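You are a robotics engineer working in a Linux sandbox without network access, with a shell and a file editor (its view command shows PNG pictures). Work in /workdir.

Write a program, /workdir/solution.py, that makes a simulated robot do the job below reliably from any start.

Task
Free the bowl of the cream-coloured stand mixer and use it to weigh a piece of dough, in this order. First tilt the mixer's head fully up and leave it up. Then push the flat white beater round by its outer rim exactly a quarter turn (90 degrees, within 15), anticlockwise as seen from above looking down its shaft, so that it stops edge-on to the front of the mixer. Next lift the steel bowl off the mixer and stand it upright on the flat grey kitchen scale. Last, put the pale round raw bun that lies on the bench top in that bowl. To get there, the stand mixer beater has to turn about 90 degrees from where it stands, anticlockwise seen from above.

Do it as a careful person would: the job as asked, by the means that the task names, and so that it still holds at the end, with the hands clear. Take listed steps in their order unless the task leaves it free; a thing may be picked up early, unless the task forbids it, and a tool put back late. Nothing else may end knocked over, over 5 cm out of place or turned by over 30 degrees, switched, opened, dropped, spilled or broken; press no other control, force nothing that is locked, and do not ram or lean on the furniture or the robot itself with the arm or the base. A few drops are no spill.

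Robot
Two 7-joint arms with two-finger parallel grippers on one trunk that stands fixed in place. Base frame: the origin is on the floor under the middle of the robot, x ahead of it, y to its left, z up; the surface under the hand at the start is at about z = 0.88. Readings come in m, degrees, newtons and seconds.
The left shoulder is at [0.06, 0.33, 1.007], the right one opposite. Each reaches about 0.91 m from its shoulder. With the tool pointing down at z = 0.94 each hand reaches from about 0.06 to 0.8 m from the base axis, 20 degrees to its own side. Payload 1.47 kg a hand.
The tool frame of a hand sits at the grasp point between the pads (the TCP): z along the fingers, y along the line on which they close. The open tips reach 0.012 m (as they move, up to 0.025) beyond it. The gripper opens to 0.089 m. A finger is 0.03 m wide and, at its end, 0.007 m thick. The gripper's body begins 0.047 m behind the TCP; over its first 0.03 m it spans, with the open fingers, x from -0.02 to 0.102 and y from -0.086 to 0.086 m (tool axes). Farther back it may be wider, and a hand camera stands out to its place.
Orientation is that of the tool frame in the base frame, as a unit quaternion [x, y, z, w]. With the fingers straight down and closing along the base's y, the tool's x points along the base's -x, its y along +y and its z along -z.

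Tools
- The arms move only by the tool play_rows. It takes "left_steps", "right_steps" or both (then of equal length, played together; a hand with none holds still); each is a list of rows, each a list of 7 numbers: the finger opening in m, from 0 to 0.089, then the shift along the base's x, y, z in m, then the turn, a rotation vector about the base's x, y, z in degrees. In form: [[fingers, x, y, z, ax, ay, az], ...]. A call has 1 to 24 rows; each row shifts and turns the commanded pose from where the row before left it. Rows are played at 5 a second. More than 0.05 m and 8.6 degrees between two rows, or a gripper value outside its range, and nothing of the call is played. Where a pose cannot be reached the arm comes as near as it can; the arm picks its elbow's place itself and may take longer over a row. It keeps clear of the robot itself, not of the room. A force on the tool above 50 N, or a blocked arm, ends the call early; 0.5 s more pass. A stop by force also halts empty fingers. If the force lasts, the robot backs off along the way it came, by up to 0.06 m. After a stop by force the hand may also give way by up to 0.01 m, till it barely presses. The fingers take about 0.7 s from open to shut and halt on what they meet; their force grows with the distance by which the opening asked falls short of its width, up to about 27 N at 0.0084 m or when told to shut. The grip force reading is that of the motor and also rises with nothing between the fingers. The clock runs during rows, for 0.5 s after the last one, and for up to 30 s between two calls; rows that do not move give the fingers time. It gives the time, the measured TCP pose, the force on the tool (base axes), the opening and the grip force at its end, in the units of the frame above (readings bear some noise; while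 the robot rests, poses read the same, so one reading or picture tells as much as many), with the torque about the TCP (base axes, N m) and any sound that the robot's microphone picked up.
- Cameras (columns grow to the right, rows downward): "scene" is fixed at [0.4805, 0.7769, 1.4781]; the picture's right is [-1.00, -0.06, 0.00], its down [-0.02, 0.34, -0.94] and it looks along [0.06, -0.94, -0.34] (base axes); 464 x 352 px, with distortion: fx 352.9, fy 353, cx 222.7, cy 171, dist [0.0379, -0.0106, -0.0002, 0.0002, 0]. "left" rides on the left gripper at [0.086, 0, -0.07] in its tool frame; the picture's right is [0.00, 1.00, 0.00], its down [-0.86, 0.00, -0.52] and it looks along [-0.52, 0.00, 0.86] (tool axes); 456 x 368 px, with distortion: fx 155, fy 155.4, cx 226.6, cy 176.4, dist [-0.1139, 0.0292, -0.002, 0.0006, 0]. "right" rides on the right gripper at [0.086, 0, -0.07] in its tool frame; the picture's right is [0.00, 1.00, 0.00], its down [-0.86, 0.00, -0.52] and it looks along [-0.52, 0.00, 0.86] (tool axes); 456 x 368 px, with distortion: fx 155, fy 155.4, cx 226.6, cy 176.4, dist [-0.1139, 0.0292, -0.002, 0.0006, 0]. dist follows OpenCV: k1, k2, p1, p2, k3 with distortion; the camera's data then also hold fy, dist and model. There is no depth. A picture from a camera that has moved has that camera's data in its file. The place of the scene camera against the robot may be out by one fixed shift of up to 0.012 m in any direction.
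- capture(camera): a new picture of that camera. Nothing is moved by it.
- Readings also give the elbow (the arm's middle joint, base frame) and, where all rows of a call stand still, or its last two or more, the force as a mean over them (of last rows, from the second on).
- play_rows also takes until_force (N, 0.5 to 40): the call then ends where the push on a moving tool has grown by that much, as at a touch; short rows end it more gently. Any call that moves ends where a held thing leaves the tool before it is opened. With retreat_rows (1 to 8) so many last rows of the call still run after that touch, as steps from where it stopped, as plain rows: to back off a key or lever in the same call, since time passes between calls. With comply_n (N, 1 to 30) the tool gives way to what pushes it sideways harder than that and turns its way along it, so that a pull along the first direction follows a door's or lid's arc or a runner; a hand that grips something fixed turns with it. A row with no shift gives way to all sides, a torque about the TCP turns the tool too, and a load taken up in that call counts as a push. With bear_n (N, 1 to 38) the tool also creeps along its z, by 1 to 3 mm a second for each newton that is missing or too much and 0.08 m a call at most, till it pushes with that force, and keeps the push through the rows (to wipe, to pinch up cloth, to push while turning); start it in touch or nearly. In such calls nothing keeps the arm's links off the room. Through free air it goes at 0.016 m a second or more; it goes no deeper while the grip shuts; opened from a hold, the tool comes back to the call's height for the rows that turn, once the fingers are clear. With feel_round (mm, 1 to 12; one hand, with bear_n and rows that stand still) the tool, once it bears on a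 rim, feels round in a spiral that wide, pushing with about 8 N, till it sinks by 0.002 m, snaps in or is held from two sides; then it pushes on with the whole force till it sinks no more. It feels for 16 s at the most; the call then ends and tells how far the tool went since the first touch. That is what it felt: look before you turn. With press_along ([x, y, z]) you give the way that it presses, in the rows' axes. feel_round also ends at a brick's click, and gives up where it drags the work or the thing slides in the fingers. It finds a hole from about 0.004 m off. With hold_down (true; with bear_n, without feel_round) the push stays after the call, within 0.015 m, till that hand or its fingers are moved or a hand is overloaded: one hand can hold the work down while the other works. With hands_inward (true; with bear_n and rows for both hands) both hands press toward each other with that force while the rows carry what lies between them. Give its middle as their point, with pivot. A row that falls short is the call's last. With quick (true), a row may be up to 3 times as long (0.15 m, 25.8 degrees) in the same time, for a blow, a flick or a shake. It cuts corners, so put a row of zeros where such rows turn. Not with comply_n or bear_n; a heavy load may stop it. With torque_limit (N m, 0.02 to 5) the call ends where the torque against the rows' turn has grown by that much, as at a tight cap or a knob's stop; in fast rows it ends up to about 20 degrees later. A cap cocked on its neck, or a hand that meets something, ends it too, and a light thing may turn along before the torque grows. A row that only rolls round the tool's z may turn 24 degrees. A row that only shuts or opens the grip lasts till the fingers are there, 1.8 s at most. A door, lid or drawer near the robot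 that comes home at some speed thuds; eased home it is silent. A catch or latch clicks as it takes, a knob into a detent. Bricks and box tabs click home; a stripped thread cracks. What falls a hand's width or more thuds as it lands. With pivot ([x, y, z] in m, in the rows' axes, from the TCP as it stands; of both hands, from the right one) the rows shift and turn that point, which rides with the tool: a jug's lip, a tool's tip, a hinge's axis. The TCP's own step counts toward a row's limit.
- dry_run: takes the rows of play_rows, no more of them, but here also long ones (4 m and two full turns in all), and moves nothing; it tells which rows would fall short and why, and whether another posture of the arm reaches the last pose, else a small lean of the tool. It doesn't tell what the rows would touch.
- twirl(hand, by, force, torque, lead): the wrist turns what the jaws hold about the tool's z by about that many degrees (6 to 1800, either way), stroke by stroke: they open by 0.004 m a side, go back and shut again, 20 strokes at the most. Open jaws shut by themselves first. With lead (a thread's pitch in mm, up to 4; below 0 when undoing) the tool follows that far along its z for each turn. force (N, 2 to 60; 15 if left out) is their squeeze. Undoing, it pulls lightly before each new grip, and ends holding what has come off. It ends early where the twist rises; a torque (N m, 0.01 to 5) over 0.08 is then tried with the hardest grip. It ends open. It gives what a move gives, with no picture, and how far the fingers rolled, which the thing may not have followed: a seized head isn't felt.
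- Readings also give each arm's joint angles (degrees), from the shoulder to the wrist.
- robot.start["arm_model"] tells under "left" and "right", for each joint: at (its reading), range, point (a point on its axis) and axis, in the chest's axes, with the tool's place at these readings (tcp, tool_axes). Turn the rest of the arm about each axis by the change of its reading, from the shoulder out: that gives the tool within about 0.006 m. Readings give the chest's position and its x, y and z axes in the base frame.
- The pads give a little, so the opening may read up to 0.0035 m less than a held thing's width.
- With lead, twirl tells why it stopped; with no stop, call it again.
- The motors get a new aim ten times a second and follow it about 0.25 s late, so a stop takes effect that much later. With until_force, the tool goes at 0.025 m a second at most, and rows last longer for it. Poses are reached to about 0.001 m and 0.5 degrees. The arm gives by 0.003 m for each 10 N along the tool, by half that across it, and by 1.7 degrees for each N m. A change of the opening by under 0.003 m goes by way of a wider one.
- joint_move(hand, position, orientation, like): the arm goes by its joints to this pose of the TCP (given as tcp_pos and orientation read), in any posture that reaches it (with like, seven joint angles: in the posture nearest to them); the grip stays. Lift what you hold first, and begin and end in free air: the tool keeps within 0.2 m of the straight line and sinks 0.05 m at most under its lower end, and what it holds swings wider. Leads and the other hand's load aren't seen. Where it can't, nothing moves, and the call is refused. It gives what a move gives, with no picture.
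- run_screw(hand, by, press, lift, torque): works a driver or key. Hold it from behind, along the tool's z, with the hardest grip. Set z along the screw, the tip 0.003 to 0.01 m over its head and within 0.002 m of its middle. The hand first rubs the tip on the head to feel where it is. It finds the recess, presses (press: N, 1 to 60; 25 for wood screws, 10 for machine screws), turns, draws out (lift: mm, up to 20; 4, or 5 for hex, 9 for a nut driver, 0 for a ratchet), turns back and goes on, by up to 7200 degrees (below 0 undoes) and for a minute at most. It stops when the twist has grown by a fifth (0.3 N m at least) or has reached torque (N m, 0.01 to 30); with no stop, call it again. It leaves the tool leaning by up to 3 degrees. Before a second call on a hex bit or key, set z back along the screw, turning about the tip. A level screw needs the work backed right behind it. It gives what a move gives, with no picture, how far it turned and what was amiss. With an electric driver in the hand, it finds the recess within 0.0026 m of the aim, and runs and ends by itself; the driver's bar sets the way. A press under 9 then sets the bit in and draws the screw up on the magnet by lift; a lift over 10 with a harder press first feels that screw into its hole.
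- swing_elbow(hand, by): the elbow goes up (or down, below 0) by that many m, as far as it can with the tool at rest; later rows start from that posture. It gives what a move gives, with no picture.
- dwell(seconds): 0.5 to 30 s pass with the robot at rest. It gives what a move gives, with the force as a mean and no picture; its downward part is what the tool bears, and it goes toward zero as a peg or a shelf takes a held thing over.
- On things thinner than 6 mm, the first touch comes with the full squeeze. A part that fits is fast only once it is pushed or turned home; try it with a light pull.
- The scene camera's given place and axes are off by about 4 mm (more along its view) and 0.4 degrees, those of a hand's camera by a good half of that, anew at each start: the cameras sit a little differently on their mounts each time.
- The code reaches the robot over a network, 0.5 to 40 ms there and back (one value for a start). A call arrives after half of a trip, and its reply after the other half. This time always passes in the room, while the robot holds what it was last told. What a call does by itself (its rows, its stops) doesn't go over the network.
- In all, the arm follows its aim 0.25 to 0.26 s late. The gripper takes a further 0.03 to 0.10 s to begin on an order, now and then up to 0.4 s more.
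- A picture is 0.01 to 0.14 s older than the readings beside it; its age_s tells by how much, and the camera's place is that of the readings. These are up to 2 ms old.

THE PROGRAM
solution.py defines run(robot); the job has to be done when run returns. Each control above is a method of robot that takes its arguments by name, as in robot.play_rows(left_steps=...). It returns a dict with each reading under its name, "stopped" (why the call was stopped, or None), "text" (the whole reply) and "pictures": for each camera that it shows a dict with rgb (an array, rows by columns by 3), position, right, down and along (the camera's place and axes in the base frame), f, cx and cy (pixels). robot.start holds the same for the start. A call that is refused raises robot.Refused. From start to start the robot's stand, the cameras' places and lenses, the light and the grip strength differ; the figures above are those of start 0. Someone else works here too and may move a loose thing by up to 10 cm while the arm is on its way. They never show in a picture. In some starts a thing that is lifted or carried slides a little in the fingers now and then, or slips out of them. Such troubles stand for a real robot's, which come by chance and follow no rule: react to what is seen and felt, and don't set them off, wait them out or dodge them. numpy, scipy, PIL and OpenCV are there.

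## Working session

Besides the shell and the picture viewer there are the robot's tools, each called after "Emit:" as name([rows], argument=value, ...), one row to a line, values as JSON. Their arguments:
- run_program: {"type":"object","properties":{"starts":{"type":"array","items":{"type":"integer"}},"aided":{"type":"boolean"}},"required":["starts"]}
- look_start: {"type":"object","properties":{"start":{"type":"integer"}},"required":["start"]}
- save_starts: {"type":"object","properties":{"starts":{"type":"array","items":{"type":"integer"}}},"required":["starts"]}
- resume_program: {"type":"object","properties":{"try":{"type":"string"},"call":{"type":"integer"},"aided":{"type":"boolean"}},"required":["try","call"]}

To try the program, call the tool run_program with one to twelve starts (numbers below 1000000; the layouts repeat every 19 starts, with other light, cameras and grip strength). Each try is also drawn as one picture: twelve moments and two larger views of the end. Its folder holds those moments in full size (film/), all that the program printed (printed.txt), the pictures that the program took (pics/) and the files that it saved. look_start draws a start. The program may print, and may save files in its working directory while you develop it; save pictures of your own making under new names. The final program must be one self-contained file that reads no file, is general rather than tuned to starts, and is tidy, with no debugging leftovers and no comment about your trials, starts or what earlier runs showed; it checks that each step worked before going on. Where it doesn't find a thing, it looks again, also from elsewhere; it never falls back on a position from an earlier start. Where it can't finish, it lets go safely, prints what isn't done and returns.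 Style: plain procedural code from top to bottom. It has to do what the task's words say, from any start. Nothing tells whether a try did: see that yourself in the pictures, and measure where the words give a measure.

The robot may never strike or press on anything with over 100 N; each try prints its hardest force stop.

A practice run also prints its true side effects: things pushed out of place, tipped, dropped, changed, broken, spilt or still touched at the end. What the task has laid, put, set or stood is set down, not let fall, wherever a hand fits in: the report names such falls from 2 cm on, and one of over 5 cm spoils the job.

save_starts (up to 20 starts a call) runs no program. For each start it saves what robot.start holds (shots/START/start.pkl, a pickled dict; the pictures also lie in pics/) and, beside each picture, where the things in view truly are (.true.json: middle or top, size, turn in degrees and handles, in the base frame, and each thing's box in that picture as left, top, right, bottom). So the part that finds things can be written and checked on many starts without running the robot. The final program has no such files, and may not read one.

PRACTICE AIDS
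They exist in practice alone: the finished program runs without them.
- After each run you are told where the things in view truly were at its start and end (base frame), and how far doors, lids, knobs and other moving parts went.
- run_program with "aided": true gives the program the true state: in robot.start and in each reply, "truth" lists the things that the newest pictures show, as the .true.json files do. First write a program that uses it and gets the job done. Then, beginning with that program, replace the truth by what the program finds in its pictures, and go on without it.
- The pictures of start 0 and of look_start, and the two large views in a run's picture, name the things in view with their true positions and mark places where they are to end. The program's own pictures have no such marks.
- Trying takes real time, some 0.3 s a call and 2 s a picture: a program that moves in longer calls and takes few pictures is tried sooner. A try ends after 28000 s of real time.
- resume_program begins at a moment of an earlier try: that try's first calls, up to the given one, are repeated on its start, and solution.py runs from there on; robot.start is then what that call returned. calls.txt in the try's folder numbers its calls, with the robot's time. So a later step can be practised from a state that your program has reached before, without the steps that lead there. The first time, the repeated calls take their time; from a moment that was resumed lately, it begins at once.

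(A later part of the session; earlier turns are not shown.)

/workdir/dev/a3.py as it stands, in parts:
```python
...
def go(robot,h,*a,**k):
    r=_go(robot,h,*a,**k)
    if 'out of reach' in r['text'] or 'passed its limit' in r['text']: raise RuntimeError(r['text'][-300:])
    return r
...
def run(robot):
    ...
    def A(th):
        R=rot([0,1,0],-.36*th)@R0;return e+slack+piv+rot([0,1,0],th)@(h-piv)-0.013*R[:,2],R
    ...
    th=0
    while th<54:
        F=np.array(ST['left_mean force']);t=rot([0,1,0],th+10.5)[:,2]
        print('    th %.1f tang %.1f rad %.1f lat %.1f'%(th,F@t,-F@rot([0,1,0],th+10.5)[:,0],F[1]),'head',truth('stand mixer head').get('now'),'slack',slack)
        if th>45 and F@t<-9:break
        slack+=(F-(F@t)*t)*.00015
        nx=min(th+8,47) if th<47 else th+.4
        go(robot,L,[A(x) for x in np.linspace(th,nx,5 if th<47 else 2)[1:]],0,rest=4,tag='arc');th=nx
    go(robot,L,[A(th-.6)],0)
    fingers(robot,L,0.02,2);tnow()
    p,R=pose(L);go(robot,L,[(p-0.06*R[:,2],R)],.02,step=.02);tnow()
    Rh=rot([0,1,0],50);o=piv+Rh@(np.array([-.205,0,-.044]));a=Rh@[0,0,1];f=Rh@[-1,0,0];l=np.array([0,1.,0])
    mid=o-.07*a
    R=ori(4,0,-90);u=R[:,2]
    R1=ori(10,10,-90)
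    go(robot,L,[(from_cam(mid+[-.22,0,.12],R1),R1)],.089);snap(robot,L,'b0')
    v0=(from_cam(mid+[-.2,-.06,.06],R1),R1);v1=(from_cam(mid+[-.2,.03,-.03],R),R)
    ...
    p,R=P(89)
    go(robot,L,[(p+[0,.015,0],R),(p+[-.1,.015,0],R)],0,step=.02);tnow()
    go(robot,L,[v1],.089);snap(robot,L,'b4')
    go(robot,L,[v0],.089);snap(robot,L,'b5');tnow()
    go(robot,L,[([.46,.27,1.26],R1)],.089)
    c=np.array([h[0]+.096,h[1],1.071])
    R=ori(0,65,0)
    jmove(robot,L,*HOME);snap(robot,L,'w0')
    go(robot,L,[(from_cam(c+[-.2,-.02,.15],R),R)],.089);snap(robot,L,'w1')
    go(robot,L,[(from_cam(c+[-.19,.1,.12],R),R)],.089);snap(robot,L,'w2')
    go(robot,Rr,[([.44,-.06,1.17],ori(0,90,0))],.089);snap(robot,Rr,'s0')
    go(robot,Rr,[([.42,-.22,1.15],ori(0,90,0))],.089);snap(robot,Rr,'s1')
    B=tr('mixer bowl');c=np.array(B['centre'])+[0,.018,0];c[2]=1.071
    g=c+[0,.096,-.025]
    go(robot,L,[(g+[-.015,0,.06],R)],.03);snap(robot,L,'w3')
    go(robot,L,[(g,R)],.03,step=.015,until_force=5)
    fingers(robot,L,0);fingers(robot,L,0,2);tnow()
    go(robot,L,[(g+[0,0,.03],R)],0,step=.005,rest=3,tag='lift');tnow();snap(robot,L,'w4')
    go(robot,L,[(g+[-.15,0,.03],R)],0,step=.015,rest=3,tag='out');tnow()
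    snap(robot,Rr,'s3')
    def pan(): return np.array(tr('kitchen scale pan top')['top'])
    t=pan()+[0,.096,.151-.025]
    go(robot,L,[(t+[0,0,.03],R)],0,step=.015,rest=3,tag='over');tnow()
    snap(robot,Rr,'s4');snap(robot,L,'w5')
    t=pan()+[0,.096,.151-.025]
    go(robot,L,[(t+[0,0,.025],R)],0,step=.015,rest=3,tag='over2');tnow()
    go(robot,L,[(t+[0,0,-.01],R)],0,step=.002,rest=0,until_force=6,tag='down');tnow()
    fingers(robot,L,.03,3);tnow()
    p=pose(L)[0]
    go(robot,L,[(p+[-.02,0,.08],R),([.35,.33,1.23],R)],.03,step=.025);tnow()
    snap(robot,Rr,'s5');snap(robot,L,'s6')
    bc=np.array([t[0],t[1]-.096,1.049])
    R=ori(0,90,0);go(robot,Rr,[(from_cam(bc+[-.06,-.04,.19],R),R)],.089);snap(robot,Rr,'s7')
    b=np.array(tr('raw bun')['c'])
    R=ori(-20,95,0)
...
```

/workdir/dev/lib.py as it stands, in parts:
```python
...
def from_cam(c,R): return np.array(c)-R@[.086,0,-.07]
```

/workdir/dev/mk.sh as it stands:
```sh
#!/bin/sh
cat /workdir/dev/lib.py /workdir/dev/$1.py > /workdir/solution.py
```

```bash
cd /workdir; for s in 1 8; do echo == $s; grep -v "MOVED arc" runs/012_start$s/printed.txt | head -75 | sed 's/{.left_mean.*//' | cut -c1-170; done
```

```text
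== 1
jm t 1.4 p [0.46 0.25 1.22] F [-0.9, 0.1, 0.8] T [-0.04, -0.01, -0.01] op 0.0887 0.2 q [92, -47, -38, 106, -48, 95, -132]  {}
go t 4.9 p [0.46  0.269 1.261] F [-0.1, 0.4, 0.0] T [0.04, -0.03, -0.02] op 0.0887 0.0 q [56, -56, -18, 141, -85, 59, -14]  {}
go t 6.3 p [0.561 0.258 1.231] F [0.2, 0.3, 0.2] T [-0.01, -0.01, -0.02] op 0.0887 0.0 q [61, -37, -33, 131, -96, 48, -3]  {}
go t 7.7 p [0.573 0.24  1.133] F [0.5, 0.4, 0.0] T [0.02, -0.01, 0.07] op 0.0887 0.0 q [61, -29, -36, 142, -125, 51, 31]  {}
go t 9.4 p [0.625 0.124 1.175] F [0.1, -0.1, 0.4] T [-0.03, -0.01, -0.01] op 0.0397 0.0 q [67, -7, -34, 120, -109, 49, 28]  {}
err [ 0.0023 -0.0005  0.0017]
go t 12.9 p [0.694 0.135 1.173] F [0.5, -0.5, 0.6] T [0.0, 0.0, -0.01] op 0.0397 0.0 q [61, 6, -38, 108, -109, 37, 32]  {}
fingers t 14.1 p [0.694 0.135 1.17 ] F [-0.3, 0.2, -2.0] T [0.35, 0.18, -0.02] op 0.0109 22.8 q [61, 6, -38, 108, -109, 37, 31]  
fingers t 15.0 p [0.694 0.135 1.171] F [0.1, -0.5, -2.6] T [0.39, 0.15, 0.06] op 0.0109 22.6 q [61, 6, -38, 108, -109, 37, 31]  
    th 0.0 tang -2.2 rad 0.2 lat -0.1 head 0.3 slack [0. 0. 0.]
arc t 17.2 p [0.704 0.135 1.213] F [2.1, -3.0, -5.4] T [0.51, 0.2, -0.2] op 0.0109 22.5 q [60, 7, -38, 103, -108, 35, 28]  
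    th 8.0 tang -5.9 rad -3.4 lat -1.6 head 8.6 slack [-0. -0.  0.]
arc t 19.3 p [0.72  0.135 1.25 ] F [-1.5, -1.5, -8.4] T [0.71, 0.23, -0.38] op 0.0112 22.8 q [58, 9, -38, 97, -107, 33, 26]  
    th 16.0 tang -7.1 rad -2.2 lat -1.8 head 16.4 slack [ 0.0005 -0.0002 -0.0002]
arc t 21.4 p [0.742 0.135 1.286] F [-2.3, -1.1, -6.5] T [0.69, 0.23, -0.32] op 0.0112 22.5 q [58, 14, -43, 88, -104, 28, 25]  
    th 24.0 tang -6.3 rad -1.7 lat -1.6 head 24.4 slack [ 0.0007 -0.0005 -0.0003]
arc t 23.6 p [0.77  0.136 1.319] F [-2.3, -0.4, -4.5] T [0.67, 0.23, -0.24] op 0.0112 23.0 q [52, 21, -42, 77, -99, 24, 24]  
    th 32.0 tang -5.5 rad -1.2 lat -0.2 head 32.5 slack [ 0.001  -0.0008 -0.0004]
arc t 25.7 p [0.802 0.135 1.348] F [-0.5, 0.0, -7.3] T [0.77, 0.21, -0.19] op 0.0112 22.8 q [44, 30, -40, 64, -90, 21, 18]  
    th 40.0 tang -5.3 rad -3.7 lat 0.2 head 40.4 slack [ 0.0011 -0.0008 -0.0006]
arc t 27.9 p [0.833 0.135 1.369] F [1.5, -1.9, -5.3] T [0.58, 0.05, 0.17] op 0.0114 22.9 q [34, 39, -36, 48, -79, 20, 10]  
    th 47.0 tang -1.8 rad -5.3 lat -2.1 head 47.5 slack [ 0.0014 -0.0008 -0.001 ]
arc t 29.4 p [0.835 0.135 1.37 ] F [2.3, -2.3, -4.4] T [0.78, 0.18, -0.22] op 0.0114 22.8 q [33, 40, -35, 46, -78, 20, 9]  
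    th 47.4 tang -1.3 rad -4.5 lat -1.9 head 47.8 slack [ 0.0019 -0.0011 -0.0017]
arc t 30.9 p [0.837 0.136 1.371] F [2.0, -3.8, -3.1] T [0.78, 0.18, -0.15] op 0.0114 22.7 q [32, 40, -34, 45, -77, 20, 8]  
    th 47.8 tang -1.3 rad -3.9 lat -2.4 head 48.3 slack [ 0.0022 -0.0014 -0.0022]
arc t 32.5 p [0.839 0.135 1.372] F [0.8, 0.2, -1.1] T [0.76, 0.16, -0.2] op 0.0114 23.2 q [32, 41, -34, 44, -77, 20, 7]  
    th 48.2 tang -1.2 rad -2.2 lat -0.6 head 48.7 slack [ 0.0025 -0.0017 -0.0027]
arc t 34.0 p [0.84  0.135 1.373] F [-0.7, 0.6, 0.5] T [0.72, 0.13, -0.18] op 0.0114 23.1 q [31, 42, -34, 42, -76, 20, 6]  
    th 48.6 tang -0.1 rad -0.7 lat 0.3 head 49.1 slack [ 0.0027 -0.0018 -0.003 ]
arc t 35.6 p [0.842 0.135 1.374] F [-0.1, -0.9, 0.3] T [0.77, 0.13, -0.16] op 0.0114 22.6 q [30, 43, -33, 41, -75, 21, 5]  
    th 49.0 tang -0.2 rad 0.3 lat 0.3 head 49.5 slack [ 0.0027 -0.0018 -0.0031]
arc t 37.1 p [0.844 0.135 1.375] F [-1.2, 0.6, -0.3] T [0.6, -0.11, 0.47] op 0.0113 23.2 q [30, 44, -32, 39, -74, 21, 4]  
    th 49.4 tang -2.3 rad 0.1 lat 1.6 head 49.8 slack [ 0.0027 -0.0017 -0.003 ]
arc t 38.6 p [0.845 0.135 1.376] F [-10.8, 3.8, -5.6] T [0.75, 0.12, 0.01] op 0.0115 22.7 q [29, 44, -32, 38, -73, 21, 4]  
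    th 49.8 tang -11.7 rad 0.2 lat 3.5 head 50.0 slack [ 0.0027 -0.0015 -0.003 ]
go t 39.6 p [0.844 0.135 1.375] F [2.8, -0.8, 0.9] T [0.62, -0.14, 0.46] op 0.0115 22.9 q [30, 44, -33, 39, -75, 21, 6]  {}
fingers t 41.6 p [0.844 0.135 1.375] F [0.3, 0.0, 0.1] T [0.0, -0.01, -0.04] op 0.0203 0.1 q [30, 44, -33, 39, -75, 21, 5]  
   head 49.8 beater 0.0 bowl {'centre': [0.8, 0.122, 0.996], 'yaw': -90.0, 'tilt': 0, 'foot_top_z': [0.92, 1.071]}
go t 42.9 p [0.785 0.122 1.364] F [-0.4, 0.5, 0.0] T [-0.02, -0.01, 0.01] op 0.0203 0.1 q [50, 29, -44, 66, -96, 24, 24]  {}
   head 49.8 beater 0.0 bowl {'centre': [0.8, 0.122, 0.996], 'yaw': -90.0, 'tilt': 0, 'foot_top_z': [0.92, 1.071]}
go t 44.9 p [0.618 0.236 1.304] F [-0.3, -0.4, 0.6] T [-0.04, 0.0, 0.02] op 0.0885 0.1 q [63, -24, -38, 114, -95, 38, -5]  {}
go t 46.2 p [0.638 0.178 1.244] F [-0.2, 0.1, -0.6] T [-0.01, -0.03, 0.0] op 0.0885 0.1 q [63, -14, -37, 114, -100, 38, 9]  {}
go t 47.6 p [0.648 0.259 1.166] F [0.1, 0.1, -0.2] T [0.04, -0.02, 0.02] op 0.0885 0.0 q [63, -17, -50, 127, -147, 34, 48]  {}
go t 49.8 p [0.7   0.195 1.153] F [-0.6, 1.4, -0.5] T [0.05, 0.0, 0.0] op 0.0 18.9 q [66, 4, -52, 113, -142, 30, 59]  {}
go t 53.3 p [0.77  0.201 1.154] F [-0.5, 0.2, -0.5] T [0.01, -0.01, 0.03] op 0.0 18.8 q [55, 22, -50, 95, -146, 19, 74]  {}
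push t 58.8 p [0.732 0.16  1.225] F [0.0, 0.9, 0.0] T [0.0, 0.02, 0.0] op 0.0 18.7 q [68, 14, -58, 96, -125, 17, 48]  
   head 49.8 beater 89.4 bowl {'centre': [0.8, 0.122, 0.996], 'yaw': -90.0, 'tilt': 0, 'foot_top_z': [0.92, 1.071]}
go t 61.5 p [0.631 0.174 1.223] F [-0.1, -0.3, 0.6] T [-0.02, 0.0, -0.05] op 0.0 18.6 q [75, -20, -48, 122, -127, 42, 28]  {}
   head 49.8 beater 89.4 bowl {'centre': [0.8, 0.122, 0.996], 'yaw': -90.0, 'tilt': 0, 'foot_top_z': [0.92, 1.071]}
go t 63.6 p [0.649 0.26  1.166] F [-0.4, 0.6, -0.5] T [0.01, 0.02, 0.0] op 0.089 0.0 q [74, -22, -58, 127, -146, 38, 41]  {}
go t 65.1 p [0.64  0.176 1.246] F [0.7, -0.1, -0.1] T [0.0, -0.02, -0.02] op 0.089 0.0 q [75, -16, -46, 114, -100, 41, 8]  {}
   head 49.8 beater 89.4 bowl {'centre': [0.8, 0.122, 0.996], 'yaw': -90.0, 'tilt': 0, 'foot_top_z': [0.92, 1.071]}
go t 67.1 p [0.46  0.27  1.262] F [0.2, -0.5, 0.1] T [-0.04, 0.01, 0.03] op 0.089 0.1 q [61, -60, -21, 144, -94, 60, -10]  {}
jm t 70.3 p [0.46  0.25  1.221] F [-0.1, 0.3, 0.1] T [0.03, 0.02, 0.0] op 0.089 0.1 q [83, -43, -37, 107, -43, 90, -136]  {}
go t 72.7 p [0.705 0.119 1.193] F [-0.2, -0.9, -0.8] T [-0.01, 0.02, 0.01] op 0.089 0.0 q [175, -42, -112, 42, -57, 91, -146]  {}
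go t 74.2 p [0.718 0.241 1.164] F [0.1, 0.4, 0.4] T [-0.02, 0.04, -0.01] op 0.089 0.0 q [146, -40, -102, 64, -52, 81, -150]  {}
go t 76.8 p [ 0.438 -0.061  1.171] F [-0.5, -0.4, 0.4] T [0.0, 0.0, 0.03] op 0.0889 0.0 q [66, 1, -32, 82, 1, 97, -145]  {}
go t 78.5 p [ 0.42  -0.221  1.15 ] F [0.4, 0.0, 0.2] T [-0.01, -0.01, 0.01] op 0.0889 0.1 q [63, -23, -35, 104, -13, 95, -150]  {}
go t 79.9 p [0.784 0.237 1.106] F [0.8, -0.4, -0.2] T [-0.04, -0.03, 0.01] op 0.0294 0.0 q [161, -51, -111, 47, -59, 80, -154]  {}
go t 83.2 p [0.8   0.235 1.046] F [0.2, 0.1, 0.4] T [0.02, 0.0, 0.02] op 0.0294 0.0 q [158, -55, -112, 54, -62, 74, -151]  {}
fingers t 84.1 p [0.8   0.235 1.046] F [-0.4, 0.0, 0.1] T [0.02, 0.03, -0.06] op 0.0069 22.9 q [158, -55, -111, 54, -62, 73, -151]  
fingers t 85.0 p [0.8   0.235 1.046] F [-1.6, 0.3, 0.2] T [0.02, 0.02, -0.05] op 0.0069 23.1 q [158, -55, -111, 54, -62, 73, -151]  
   head 49.8 beater 89.4 bowl {'centre': [0.803, 0.121, 0.996], 'yaw': -88.0, 'tilt': 0, 'foot_top_z': [0.92, 1.071]}
lift t 87.6 p [0.8   0.236 1.076] F [-0.1, 0.0, -5.2] T [0.57, 0.01, 0.03] op 0.0081 23.5 q [162, -54, -111, 48, -61, 78, -154]  
      MOVED lift 87.6 mixer bowl [0.8, 0.122, 0.996] -> [0.8, 0.124, 1.018] -90.0 4
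   head 49.8 beater 89.4 bowl {'centre': [0.8, 0.124, 1.018], 'yaw': -90.0, 'tilt': 4, 'foot_top_z': [0.934, 1.101]}
out t 91.0 p [0.651 0.236 1.076] F [-0.8, 0.2, -6.7] T [0.62, 0.0, 0.01] op 0.0089 23.1 q [118, -34, -88, 99, -50, 63, -140]  
      MOVED out 91.0 mixer bowl [0.8, 0.124, 1.018] -> [0.65, 0.125, 1.016] -90.0 5
      MOVED out 91.0 mixer bowl top [0.8, 0.14, 0.926] -> [0.651, 0.149, 0.949] -90.0 None
   head 49.8 beater 89.4 bowl {'centre': [0.65, 0.125, 1.016], 'yaw': -90.0, 'tilt': 5, 'foot_top_z': [0.931, 1.101]}
over t 94.8 p [0.509 0.107 1.054] F [-0.4, -0.6, -7.0] T [0.58, 0.0, -0.01] op 0.0089 22.5 q [104, -28, -61, 120, -48, 62, -119]  
      MOVED over 94.8 mixer bowl [0.65, 0.125, 1.016] -> [0.507, -0.004, 0.993] -91.0 5
      MOVED over 94.8 mixer bowl top [0.651, 0.149, 0.949] -> [0.508, 0.021, 0.926] -91.0 None
   head 49.8 beater 89.4 bowl {'centre': [0.507, -0.004, 0.993], 'yaw': -91.0, 'tilt': 5, 'foot_top_z': [0.907, 1.079]}
== 8
jm t 6.2 p [0.46 0.25 1.22] F [0.4, 0.7, 0.2] T [-0.03, 0.01, -0.01] op 0.0892 0.0 q [92, -47, -38, 107, -49, 95, -132]  {}
go t 9.8 p [0.46  0.269 1.26 ] F [-0.2, -0.2, -0.1] T [-0.03, 0.02, 0.0] op 0.0892 0.0 q [58, -56, -19, 141, -86, 61, -13]  {}
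go t 10.9 p [0.512 0.308 1.232] F [0.2, -0.2, -0.9] T [0.0, 0.0, 0.01] op 0.0892 0.0 q [58, -54, -31, 140, -96, 52, -11]  {}
go t 12.2 p [0.524 0.289 1.131] F [0.0, 0.0, -0.1] T [0.01, 0.0, 0.02] op 0.0892 0.0 q [58, -48, -38, 154, -128, 54, 21]  {}
go t 13.8 p [0.575 0.172 1.176] F [0.6, 0.0, -0.7] T [0.02, -0.02, 0.01] op 0.0402 0.1 q [72, -24, -36, 134, -114, 58, 24]  {}
err [0.0028 0.0014 0.002 ]
go t 17.4 p [0.644 0.189 1.171] F [-0.9, -0.1, -0.2] T [0.01, -0.02, -0.01] op 0.0402 0.1 q [74, -12, -48, 123, -118, 45, 30]  {}
fingers t 19.6 p [0.644 0.188 1.171] F [0.0, -0.7, -3.1] T [0.24, 0.08, -0.19] op 0.0106 21.6 q [74, -12, -48, 123, -118, 45, 29]  
fingers t 20.6 p [0.644 0.188 1.171] F [-1.8, -1.0, -2.9] T [0.31, 0.16, 0.08] op 0.0106 21.9 q [74, -12, -48, 123, -118, 45, 29]  
    th 0.0 tang -2.2 rad -0.2 lat -0.1 head 0.4 slack [0. 0. 0.]
arc t 22.7 p [0.655 0.188 1.215] F [-0.8, 0.3, -4.6] T [0.44, 0.2, -0.37] op 0.0106 21.7 q [73, -11, -47, 118, -118, 43, 26]  
    th 8.0 tang -5.5 rad -2.2 lat 0.6 head 9.1 slack [ 0. -0. -0.]
arc t 24.8 p [0.671 0.188 1.254] F [-1.8, 1.5, -5.8] T [0.63, 0.25, -0.29] op 0.0111 22.2 q [72, -8, -48, 111, -117, 40, 26]  
    th 16.0 tang -6.4 rad -1.8 lat 1.7 head 17.1 slack [ 0.0003  0.0001 -0.0001]
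arc t 26.9 p [0.693 0.188 1.288] F [-2.3, 1.7, -5.7] T [0.64, 0.21, -0.29] op 0.0111 21.8 q [70, -2, -51, 103, -116, 34, 27]  
    th 24.0 tang -6.3 rad -1.7 lat 1.5 head 24.9 slack [ 0.0006  0.0003 -0.0002]
arc t 29.0 p [0.72  0.188 1.32 ] F [0.0, -3.5, -7.4] T [0.68, 0.22, -0.25] op 0.0119 21.6 q [66, 6, -53, 94, -113, 28, 29]  
    th 32.0 tang -6.1 rad -4.2 lat -1.8 head 32.6 slack [ 0.0008  0.0006 -0.0004]
arc t 31.9 p [0.751 0.188 1.348] F [-0.2, 0.4, -6.5] T [0.71, 0.23, -0.18] op 0.0119 22.0 q [61, 17, -56, 82, -106, 21, 32]  
    th 40.0 tang -5.1 rad -5.5 lat -0.3 head 40.6 slack [ 0.0013  0.0003 -0.0008]
arc t 34.0 p [0.783 0.188 1.369] F [0.1, -1.0, -2.5] T [0.69, 0.16, -0.14] op 0.0119 21.7 q [51, 26, -54, 70, -100, 15, 32]  
    th 47.0 tang -1.5 rad -2.7 lat -1.0 head 47.7 slack [ 0.0018  0.0002 -0.0014]
arc t 35.5 p [0.784 0.188 1.37 ] F [1.4, -0.8, -3.0] T [0.77, 0.13, -0.17] op 0.0119 21.5 q [51, 26, -54, 69, -99, 15, 31]  
    th 47.4 tang -1.1 rad -1.9 lat -1.0 head 48.1 slack [ 0.002   0.0001 -0.0018]
arc t 37.0 p [0.787 0.188 1.371] F [-0.3, -1.1, -1.7] T [0.73, 0.14, -0.18] op 0.0119 22.2 q [50, 27, -54, 69, -99, 15, 32]  
    th 47.8 tang -1.7 rad -1.6 lat -1.5 head 48.5 slack [ 0.0021 -0.     -0.002 ]
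arc t 38.5 p [0.788 0.188 1.372] F [0.9, -1.3, -1.6] T [0.76, 0.16, -0.21] op 0.0119 22.0 q [50, 27, -54, 68, -98, 15, 31]  
    th 48.2 tang -1.3 rad -1.3 lat -1.0 head 48.8 slack [ 0.0023 -0.0003 -0.0022]
arc t 40.0 p [0.79  0.188 1.374] F [0.4, 0.1, -0.4] T [0.72, 0.14, -0.14] op 0.0119 21.7 q [49, 28, -53, 67, -97, 15, 30]  
    th 48.6 tang -0.4 rad -0.7 lat -0.1 head 49.3 slack [ 0.0024 -0.0004 -0.0024]
arc t 41.5 p [0.792 0.188 1.375] F [-0.8, -0.8, 1.0] T [0.67, 0.07, -0.08] op 0.0119 22.7 q [48, 28, -53, 66, -96, 14, 30]  
    th 49.0 tang -1.0 rad -0.0 lat 0.3 head 49.7 slack [ 0.0024 -0.0004 -0.0025]
arc t 43.0 p [0.794 0.188 1.376] F [-3.4, 1.6, -2.1] T [0.73, 0.09, -0.02] op 0.0123 21.5 q [48, 28, -53, 66, -96, 14, 31]  
    th 49.4 tang -3.9 rad 0.7 lat 0.7 head 50.0 slack [ 0.0024 -0.0004 -0.0025]
arc t 44.6 p [0.794 0.188 1.376] F [-8.9, 2.3, -4.2] T [0.71, 0.1, -0.02] op 0.0123 22.3 q [48, 28, -53, 66, -96, 15, 30]  
    th 49.8 tang -9.5 rad 0.9 lat 1.5 head 50.0 slack [ 0.0024 -0.0003 -0.0024]
go t 45.5 p [0.794 0.188 1.376] F [-1.7, -0.3, -1.6] T [0.71, 0.13, -0.15] op 0.0123 21.7 q [48, 28, -53, 66, -96, 15, 30]  {}
fingers t 47.8 p [0.794 0.188 1.375] F [-0.4, -0.4, -0.1] T [0.0, 0.0, -0.01] op 0.0194 0.0 q [48, 28, -53, 66, -97, 14, 30]  
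   head 50.0 beater 0.0 bowl {'centre': [0.75, 0.172, 0.996], 'yaw': -90.0, 'tilt': 0, 'foot_top_z': [0.92, 1.071]}
go t 49.1 p [0.735 0.176 1.362] F [-0.2, 0.3, -0.4] T [0.0, 0.01, 0.04] op 0.0194 0.1 q [66, 14, -57, 84, -113, 26, 36]  {}
   head 50.0 beater 0.0 bowl {'centre': [0.75, 0.172, 0.996], 'yaw': -90.0, 'tilt': 0, 'foot_top_z': [0.92, 1.071]}
go t 51.0 p [0.569 0.284 1.304] F [0.3, -0.5, 1.0] T [0.01, 0.02, 0.03] op 0.0888 0.1 q [65, -42, -36, 124, -98, 47, -11]  {}
go t 52.3 p [0.588 0.225 1.243] F [0.3, 0.9, 0.0] T [-0.01, -0.01, -0.04] op 0.0888 0.0 q [68, -32, -38, 126, -105, 47, 4]  {}
go t 53.8 p [0.599 0.309 1.164] F [-0.6, 1.3, 0.8] T [0.02, 0.02, 0.02] op 0.0888 0.0 q [66, -41, -55, 138, -148, 39, 29]  {}
go t 55.5 p [0.653 0.246 1.152] F [0.0, 0.2, 0.0] T [-0.02, -0.02, 0.02] op 0.0001 16.1 q [84, -25, -66, 128, -146, 43, 38]  {}
go t 59.0 p [0.722 0.251 1.153] F [1.5, 0.6, 0.0] T [-0.02, 0.05, 0.0] op 0.0001 15.8 q [112, -22, -96, 114, -149, 38, 41]  {}
push t 64.3 p [0.683 0.21  1.224] F [-0.2, 0.3, 0.2] T [0.03, 0.01, 0.03] op 0.0001 15.9 q [88, -14, -69, 113, -132, 33, 33]  
   head 50.0 beater 89.7 bowl {'centre': [0.75, 0.172, 0.996], 'yaw': -90.0, 'tilt': 0, 'foot_top_z': [0.92, 1.071]}
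go t 66.2 p [0.583 0.227 1.225] F [0.2, 0.4, 1.2] T [-0.01, 0.02, -0.01] op 0.0001 15.6 q [70, -37, -43, 134, -129, 46, 19]  {}
   head 50.0 beater 89.7 bowl {'centre': [0.75, 0.172, 0.996], 'yaw': -90.0, 'tilt': 0, 'foot_top_z': [0.92, 1.071]}
go t 67.5 p [0.599 0.311 1.166] F [0.6, 0.6, -0.7] T [0.01, 0.0, -0.02] op 0.0884 0.1 q [68, -43, -56, 138, -148, 40, 27]  {}
go t 69.0 p [0.585 0.227 1.243] F [0.1, -0.1, -0.1] T [0.01, 0.03, -0.02] op 0.0884 0.1 q [68, -33, -38, 127, -105, 48, 4]  {}
   head 50.0 beater 89.7 bowl {'centre': [0.75, 0.172, 0.996], 'yaw': -90.0, 'tilt': 0, 'foot_top_z': [0.92, 1.071]}
go t 70.5 p [0.462 0.27  1.26 ] F [1.0, 0.0, -1.1] T [-0.02, -0.01, 0.0] op 0.0884 0.0 q [59, -59, -21, 144, -94, 58, -10]  {}
jm t 73.7 p [0.46 0.25 1.22] F [-0.7, 0.2, 1.1] T [-0.01, 0.01, -0.03] op 0.0884 0.1 q [82, -42, -37, 107, -42, 89, -137]  {}
go t 75.6 p [0.658 0.17  1.196] F [0.5, -0.1, -0.8] T [-0.02, 0.01, -0.05] op 0.0884 0.0 q [148, -26, -107, 70, -39, 80, -146]  {}
go t 77.3 p [0.669 0.289 1.164] F [0.3, 0.3, 0.1] T [0.05, 0.0, 0.0] op 0.0884 0.0 q [123, -24, -100, 82, -33, 70, -157]  {}
go t 79.6 p [ 0.439 -0.06   1.167] F [0.0, -0.6, -0.9] T [0.03, 0.01, 0.01] op 0.0887 0.1 q [66, 1, -32, 82, 1, 96, -145]  {}
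go t 81.3 p [ 0.42  -0.222  1.15 ] F [0.0, -0.2, -0.3] T [-0.04, 0.01, 0.02] op 0.0887 0.1 q [63, -23, -34, 104, -13, 95, -151]  {}
go t 82.6 p [0.735 0.286 1.104] F [-0.1, 0.4, 0.9] T [-0.01, 0.0, 0.01] op 0.0306 0.0 q [140, -37, -112, 74, -44, 68, -154]  {}
go t 85.8 p [0.748 0.286 1.046] F [0.6, 0.1, 0.1] T [0.0, 0.02, 0.0] op 0.0306 0.0 q [140, -40, -115, 79, -47, 61, -152]  {}
fingers t 86.9 p [0.748 0.286 1.046] F [-1.4, -0.3, -0.3] T [-0.08, 0.03, -0.07] op 0.007 21.6 q [140, -40, -115, 79, -47, 61, -152]  
fingers t 87.8 p [0.748 0.286 1.046] F [0.0, -0.8, 0.1] T [-0.07, 0.01, -0.04] op 0.007 22.2 q [140, -40, -115, 79, -47, 61, -152]  
   head 49.9 beater 89.7 bowl {'centre': [0.752, 0.171, 0.996], 'yaw': -89.0, 'tilt': 0, 'foot_top_z': [0.92, 1.071]}
lift t 90.3 p [0.75  0.287 1.076] F [-1.0, -0.8, -5.8] T [0.55, -0.01, 0.01] op 0.0095 22.2 q [142, -40, -114, 73, -46, 66, -154]  
      MOVED lift 90.3 mixer bowl [0.75, 0.172, 0.996] -> [0.747, 0.178, 1.011] -92.0 7
   head 49.9 beater 89.7 bowl {'centre': [0.747, 0.178, 1.011], 'yaw': -92.0, 'tilt': 7, 'foot_top_z': [0.92, 1.102]}
out t 93.7 p [0.6   0.286 1.076] F [-0.2, -0.1, -5.1] T [0.56, 0.0, 0.01] op 0.0095 21.8 q [86, -23, -70, 113, -35, 54, -152]  
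      MOVED out 93.7 mixer bowl [0.747, 0.178, 1.011] -> [0.596, 0.178, 1.01] -93.0 8
      MOVED out 93.7 mixer bowl top [0.75, 0.19, 0.926] -> [0.596, 0.206, 0.944] -93.0 None
   head 49.9 beater 89.7 bowl {'centre': [0.596, 0.178, 1.01], 'yaw': -93.0, 'tilt': 8, 'foot_top_z': [0.917, 1.102]}
over t 97.4 p [0.459 0.157 1.054] F [-0.4, 0.7, -6.6] T [0.56, -0.01, 0.01] op 0.0095 22.6 q [75, -33, -38, 133, -41, 60, -124]  
      MOVED over 97.4 mixer bowl [0.596, 0.178, 1.01] -> [0.454, 0.049, 0.987] -93.0 8
      MOVED over 97.4 mixer bowl top [0.596, 0.206, 0.944] -> [0.455, 0.077, 0.922] -93.0 None
   head 49.9 beater 89.7 bowl {'centre': [0.454, 0.049, 0.987], 'yaw': -93.0, 'tilt': 8, 'foot_top_z': [0.895, 1.08]}
```

```bash
cd /workdir/dev; python3 - <<'EOF'
s=open('a3.py').read()
s='''import builtins
def print(*a):
    with open('log.txt','a') as f: builtins.print(*a,file=f)
'''+s
s=s.replace("go(robot,L,[A(th-.6)],0)","go(robot,L,[A(th-.2)],0)")
s=s.replace("g+[0,0,.03]","g+[0,0,.045]").replace("g+[-.15,0,.03]","g+[-.15,0,.045]").replace("t+[0,0,.03]","t+[0,0,.045]").replace("t+[0,0,.025]","t+[0,0,.04]")
s=s.replace("from_cam(c+[-.2,-.02,.15],R)","from_cam(c+[-.23,.0,.15],R)")
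s=s.replace("go(robot,L,[(t+[0,0,-.01],R)],0,step=.002","go(robot,L,[(t+[0,0,-.01],R)],0,step=.0022")
open('a3.py','w').write(s)
EOF
./mk.sh a3
```

```text
(no output)
```

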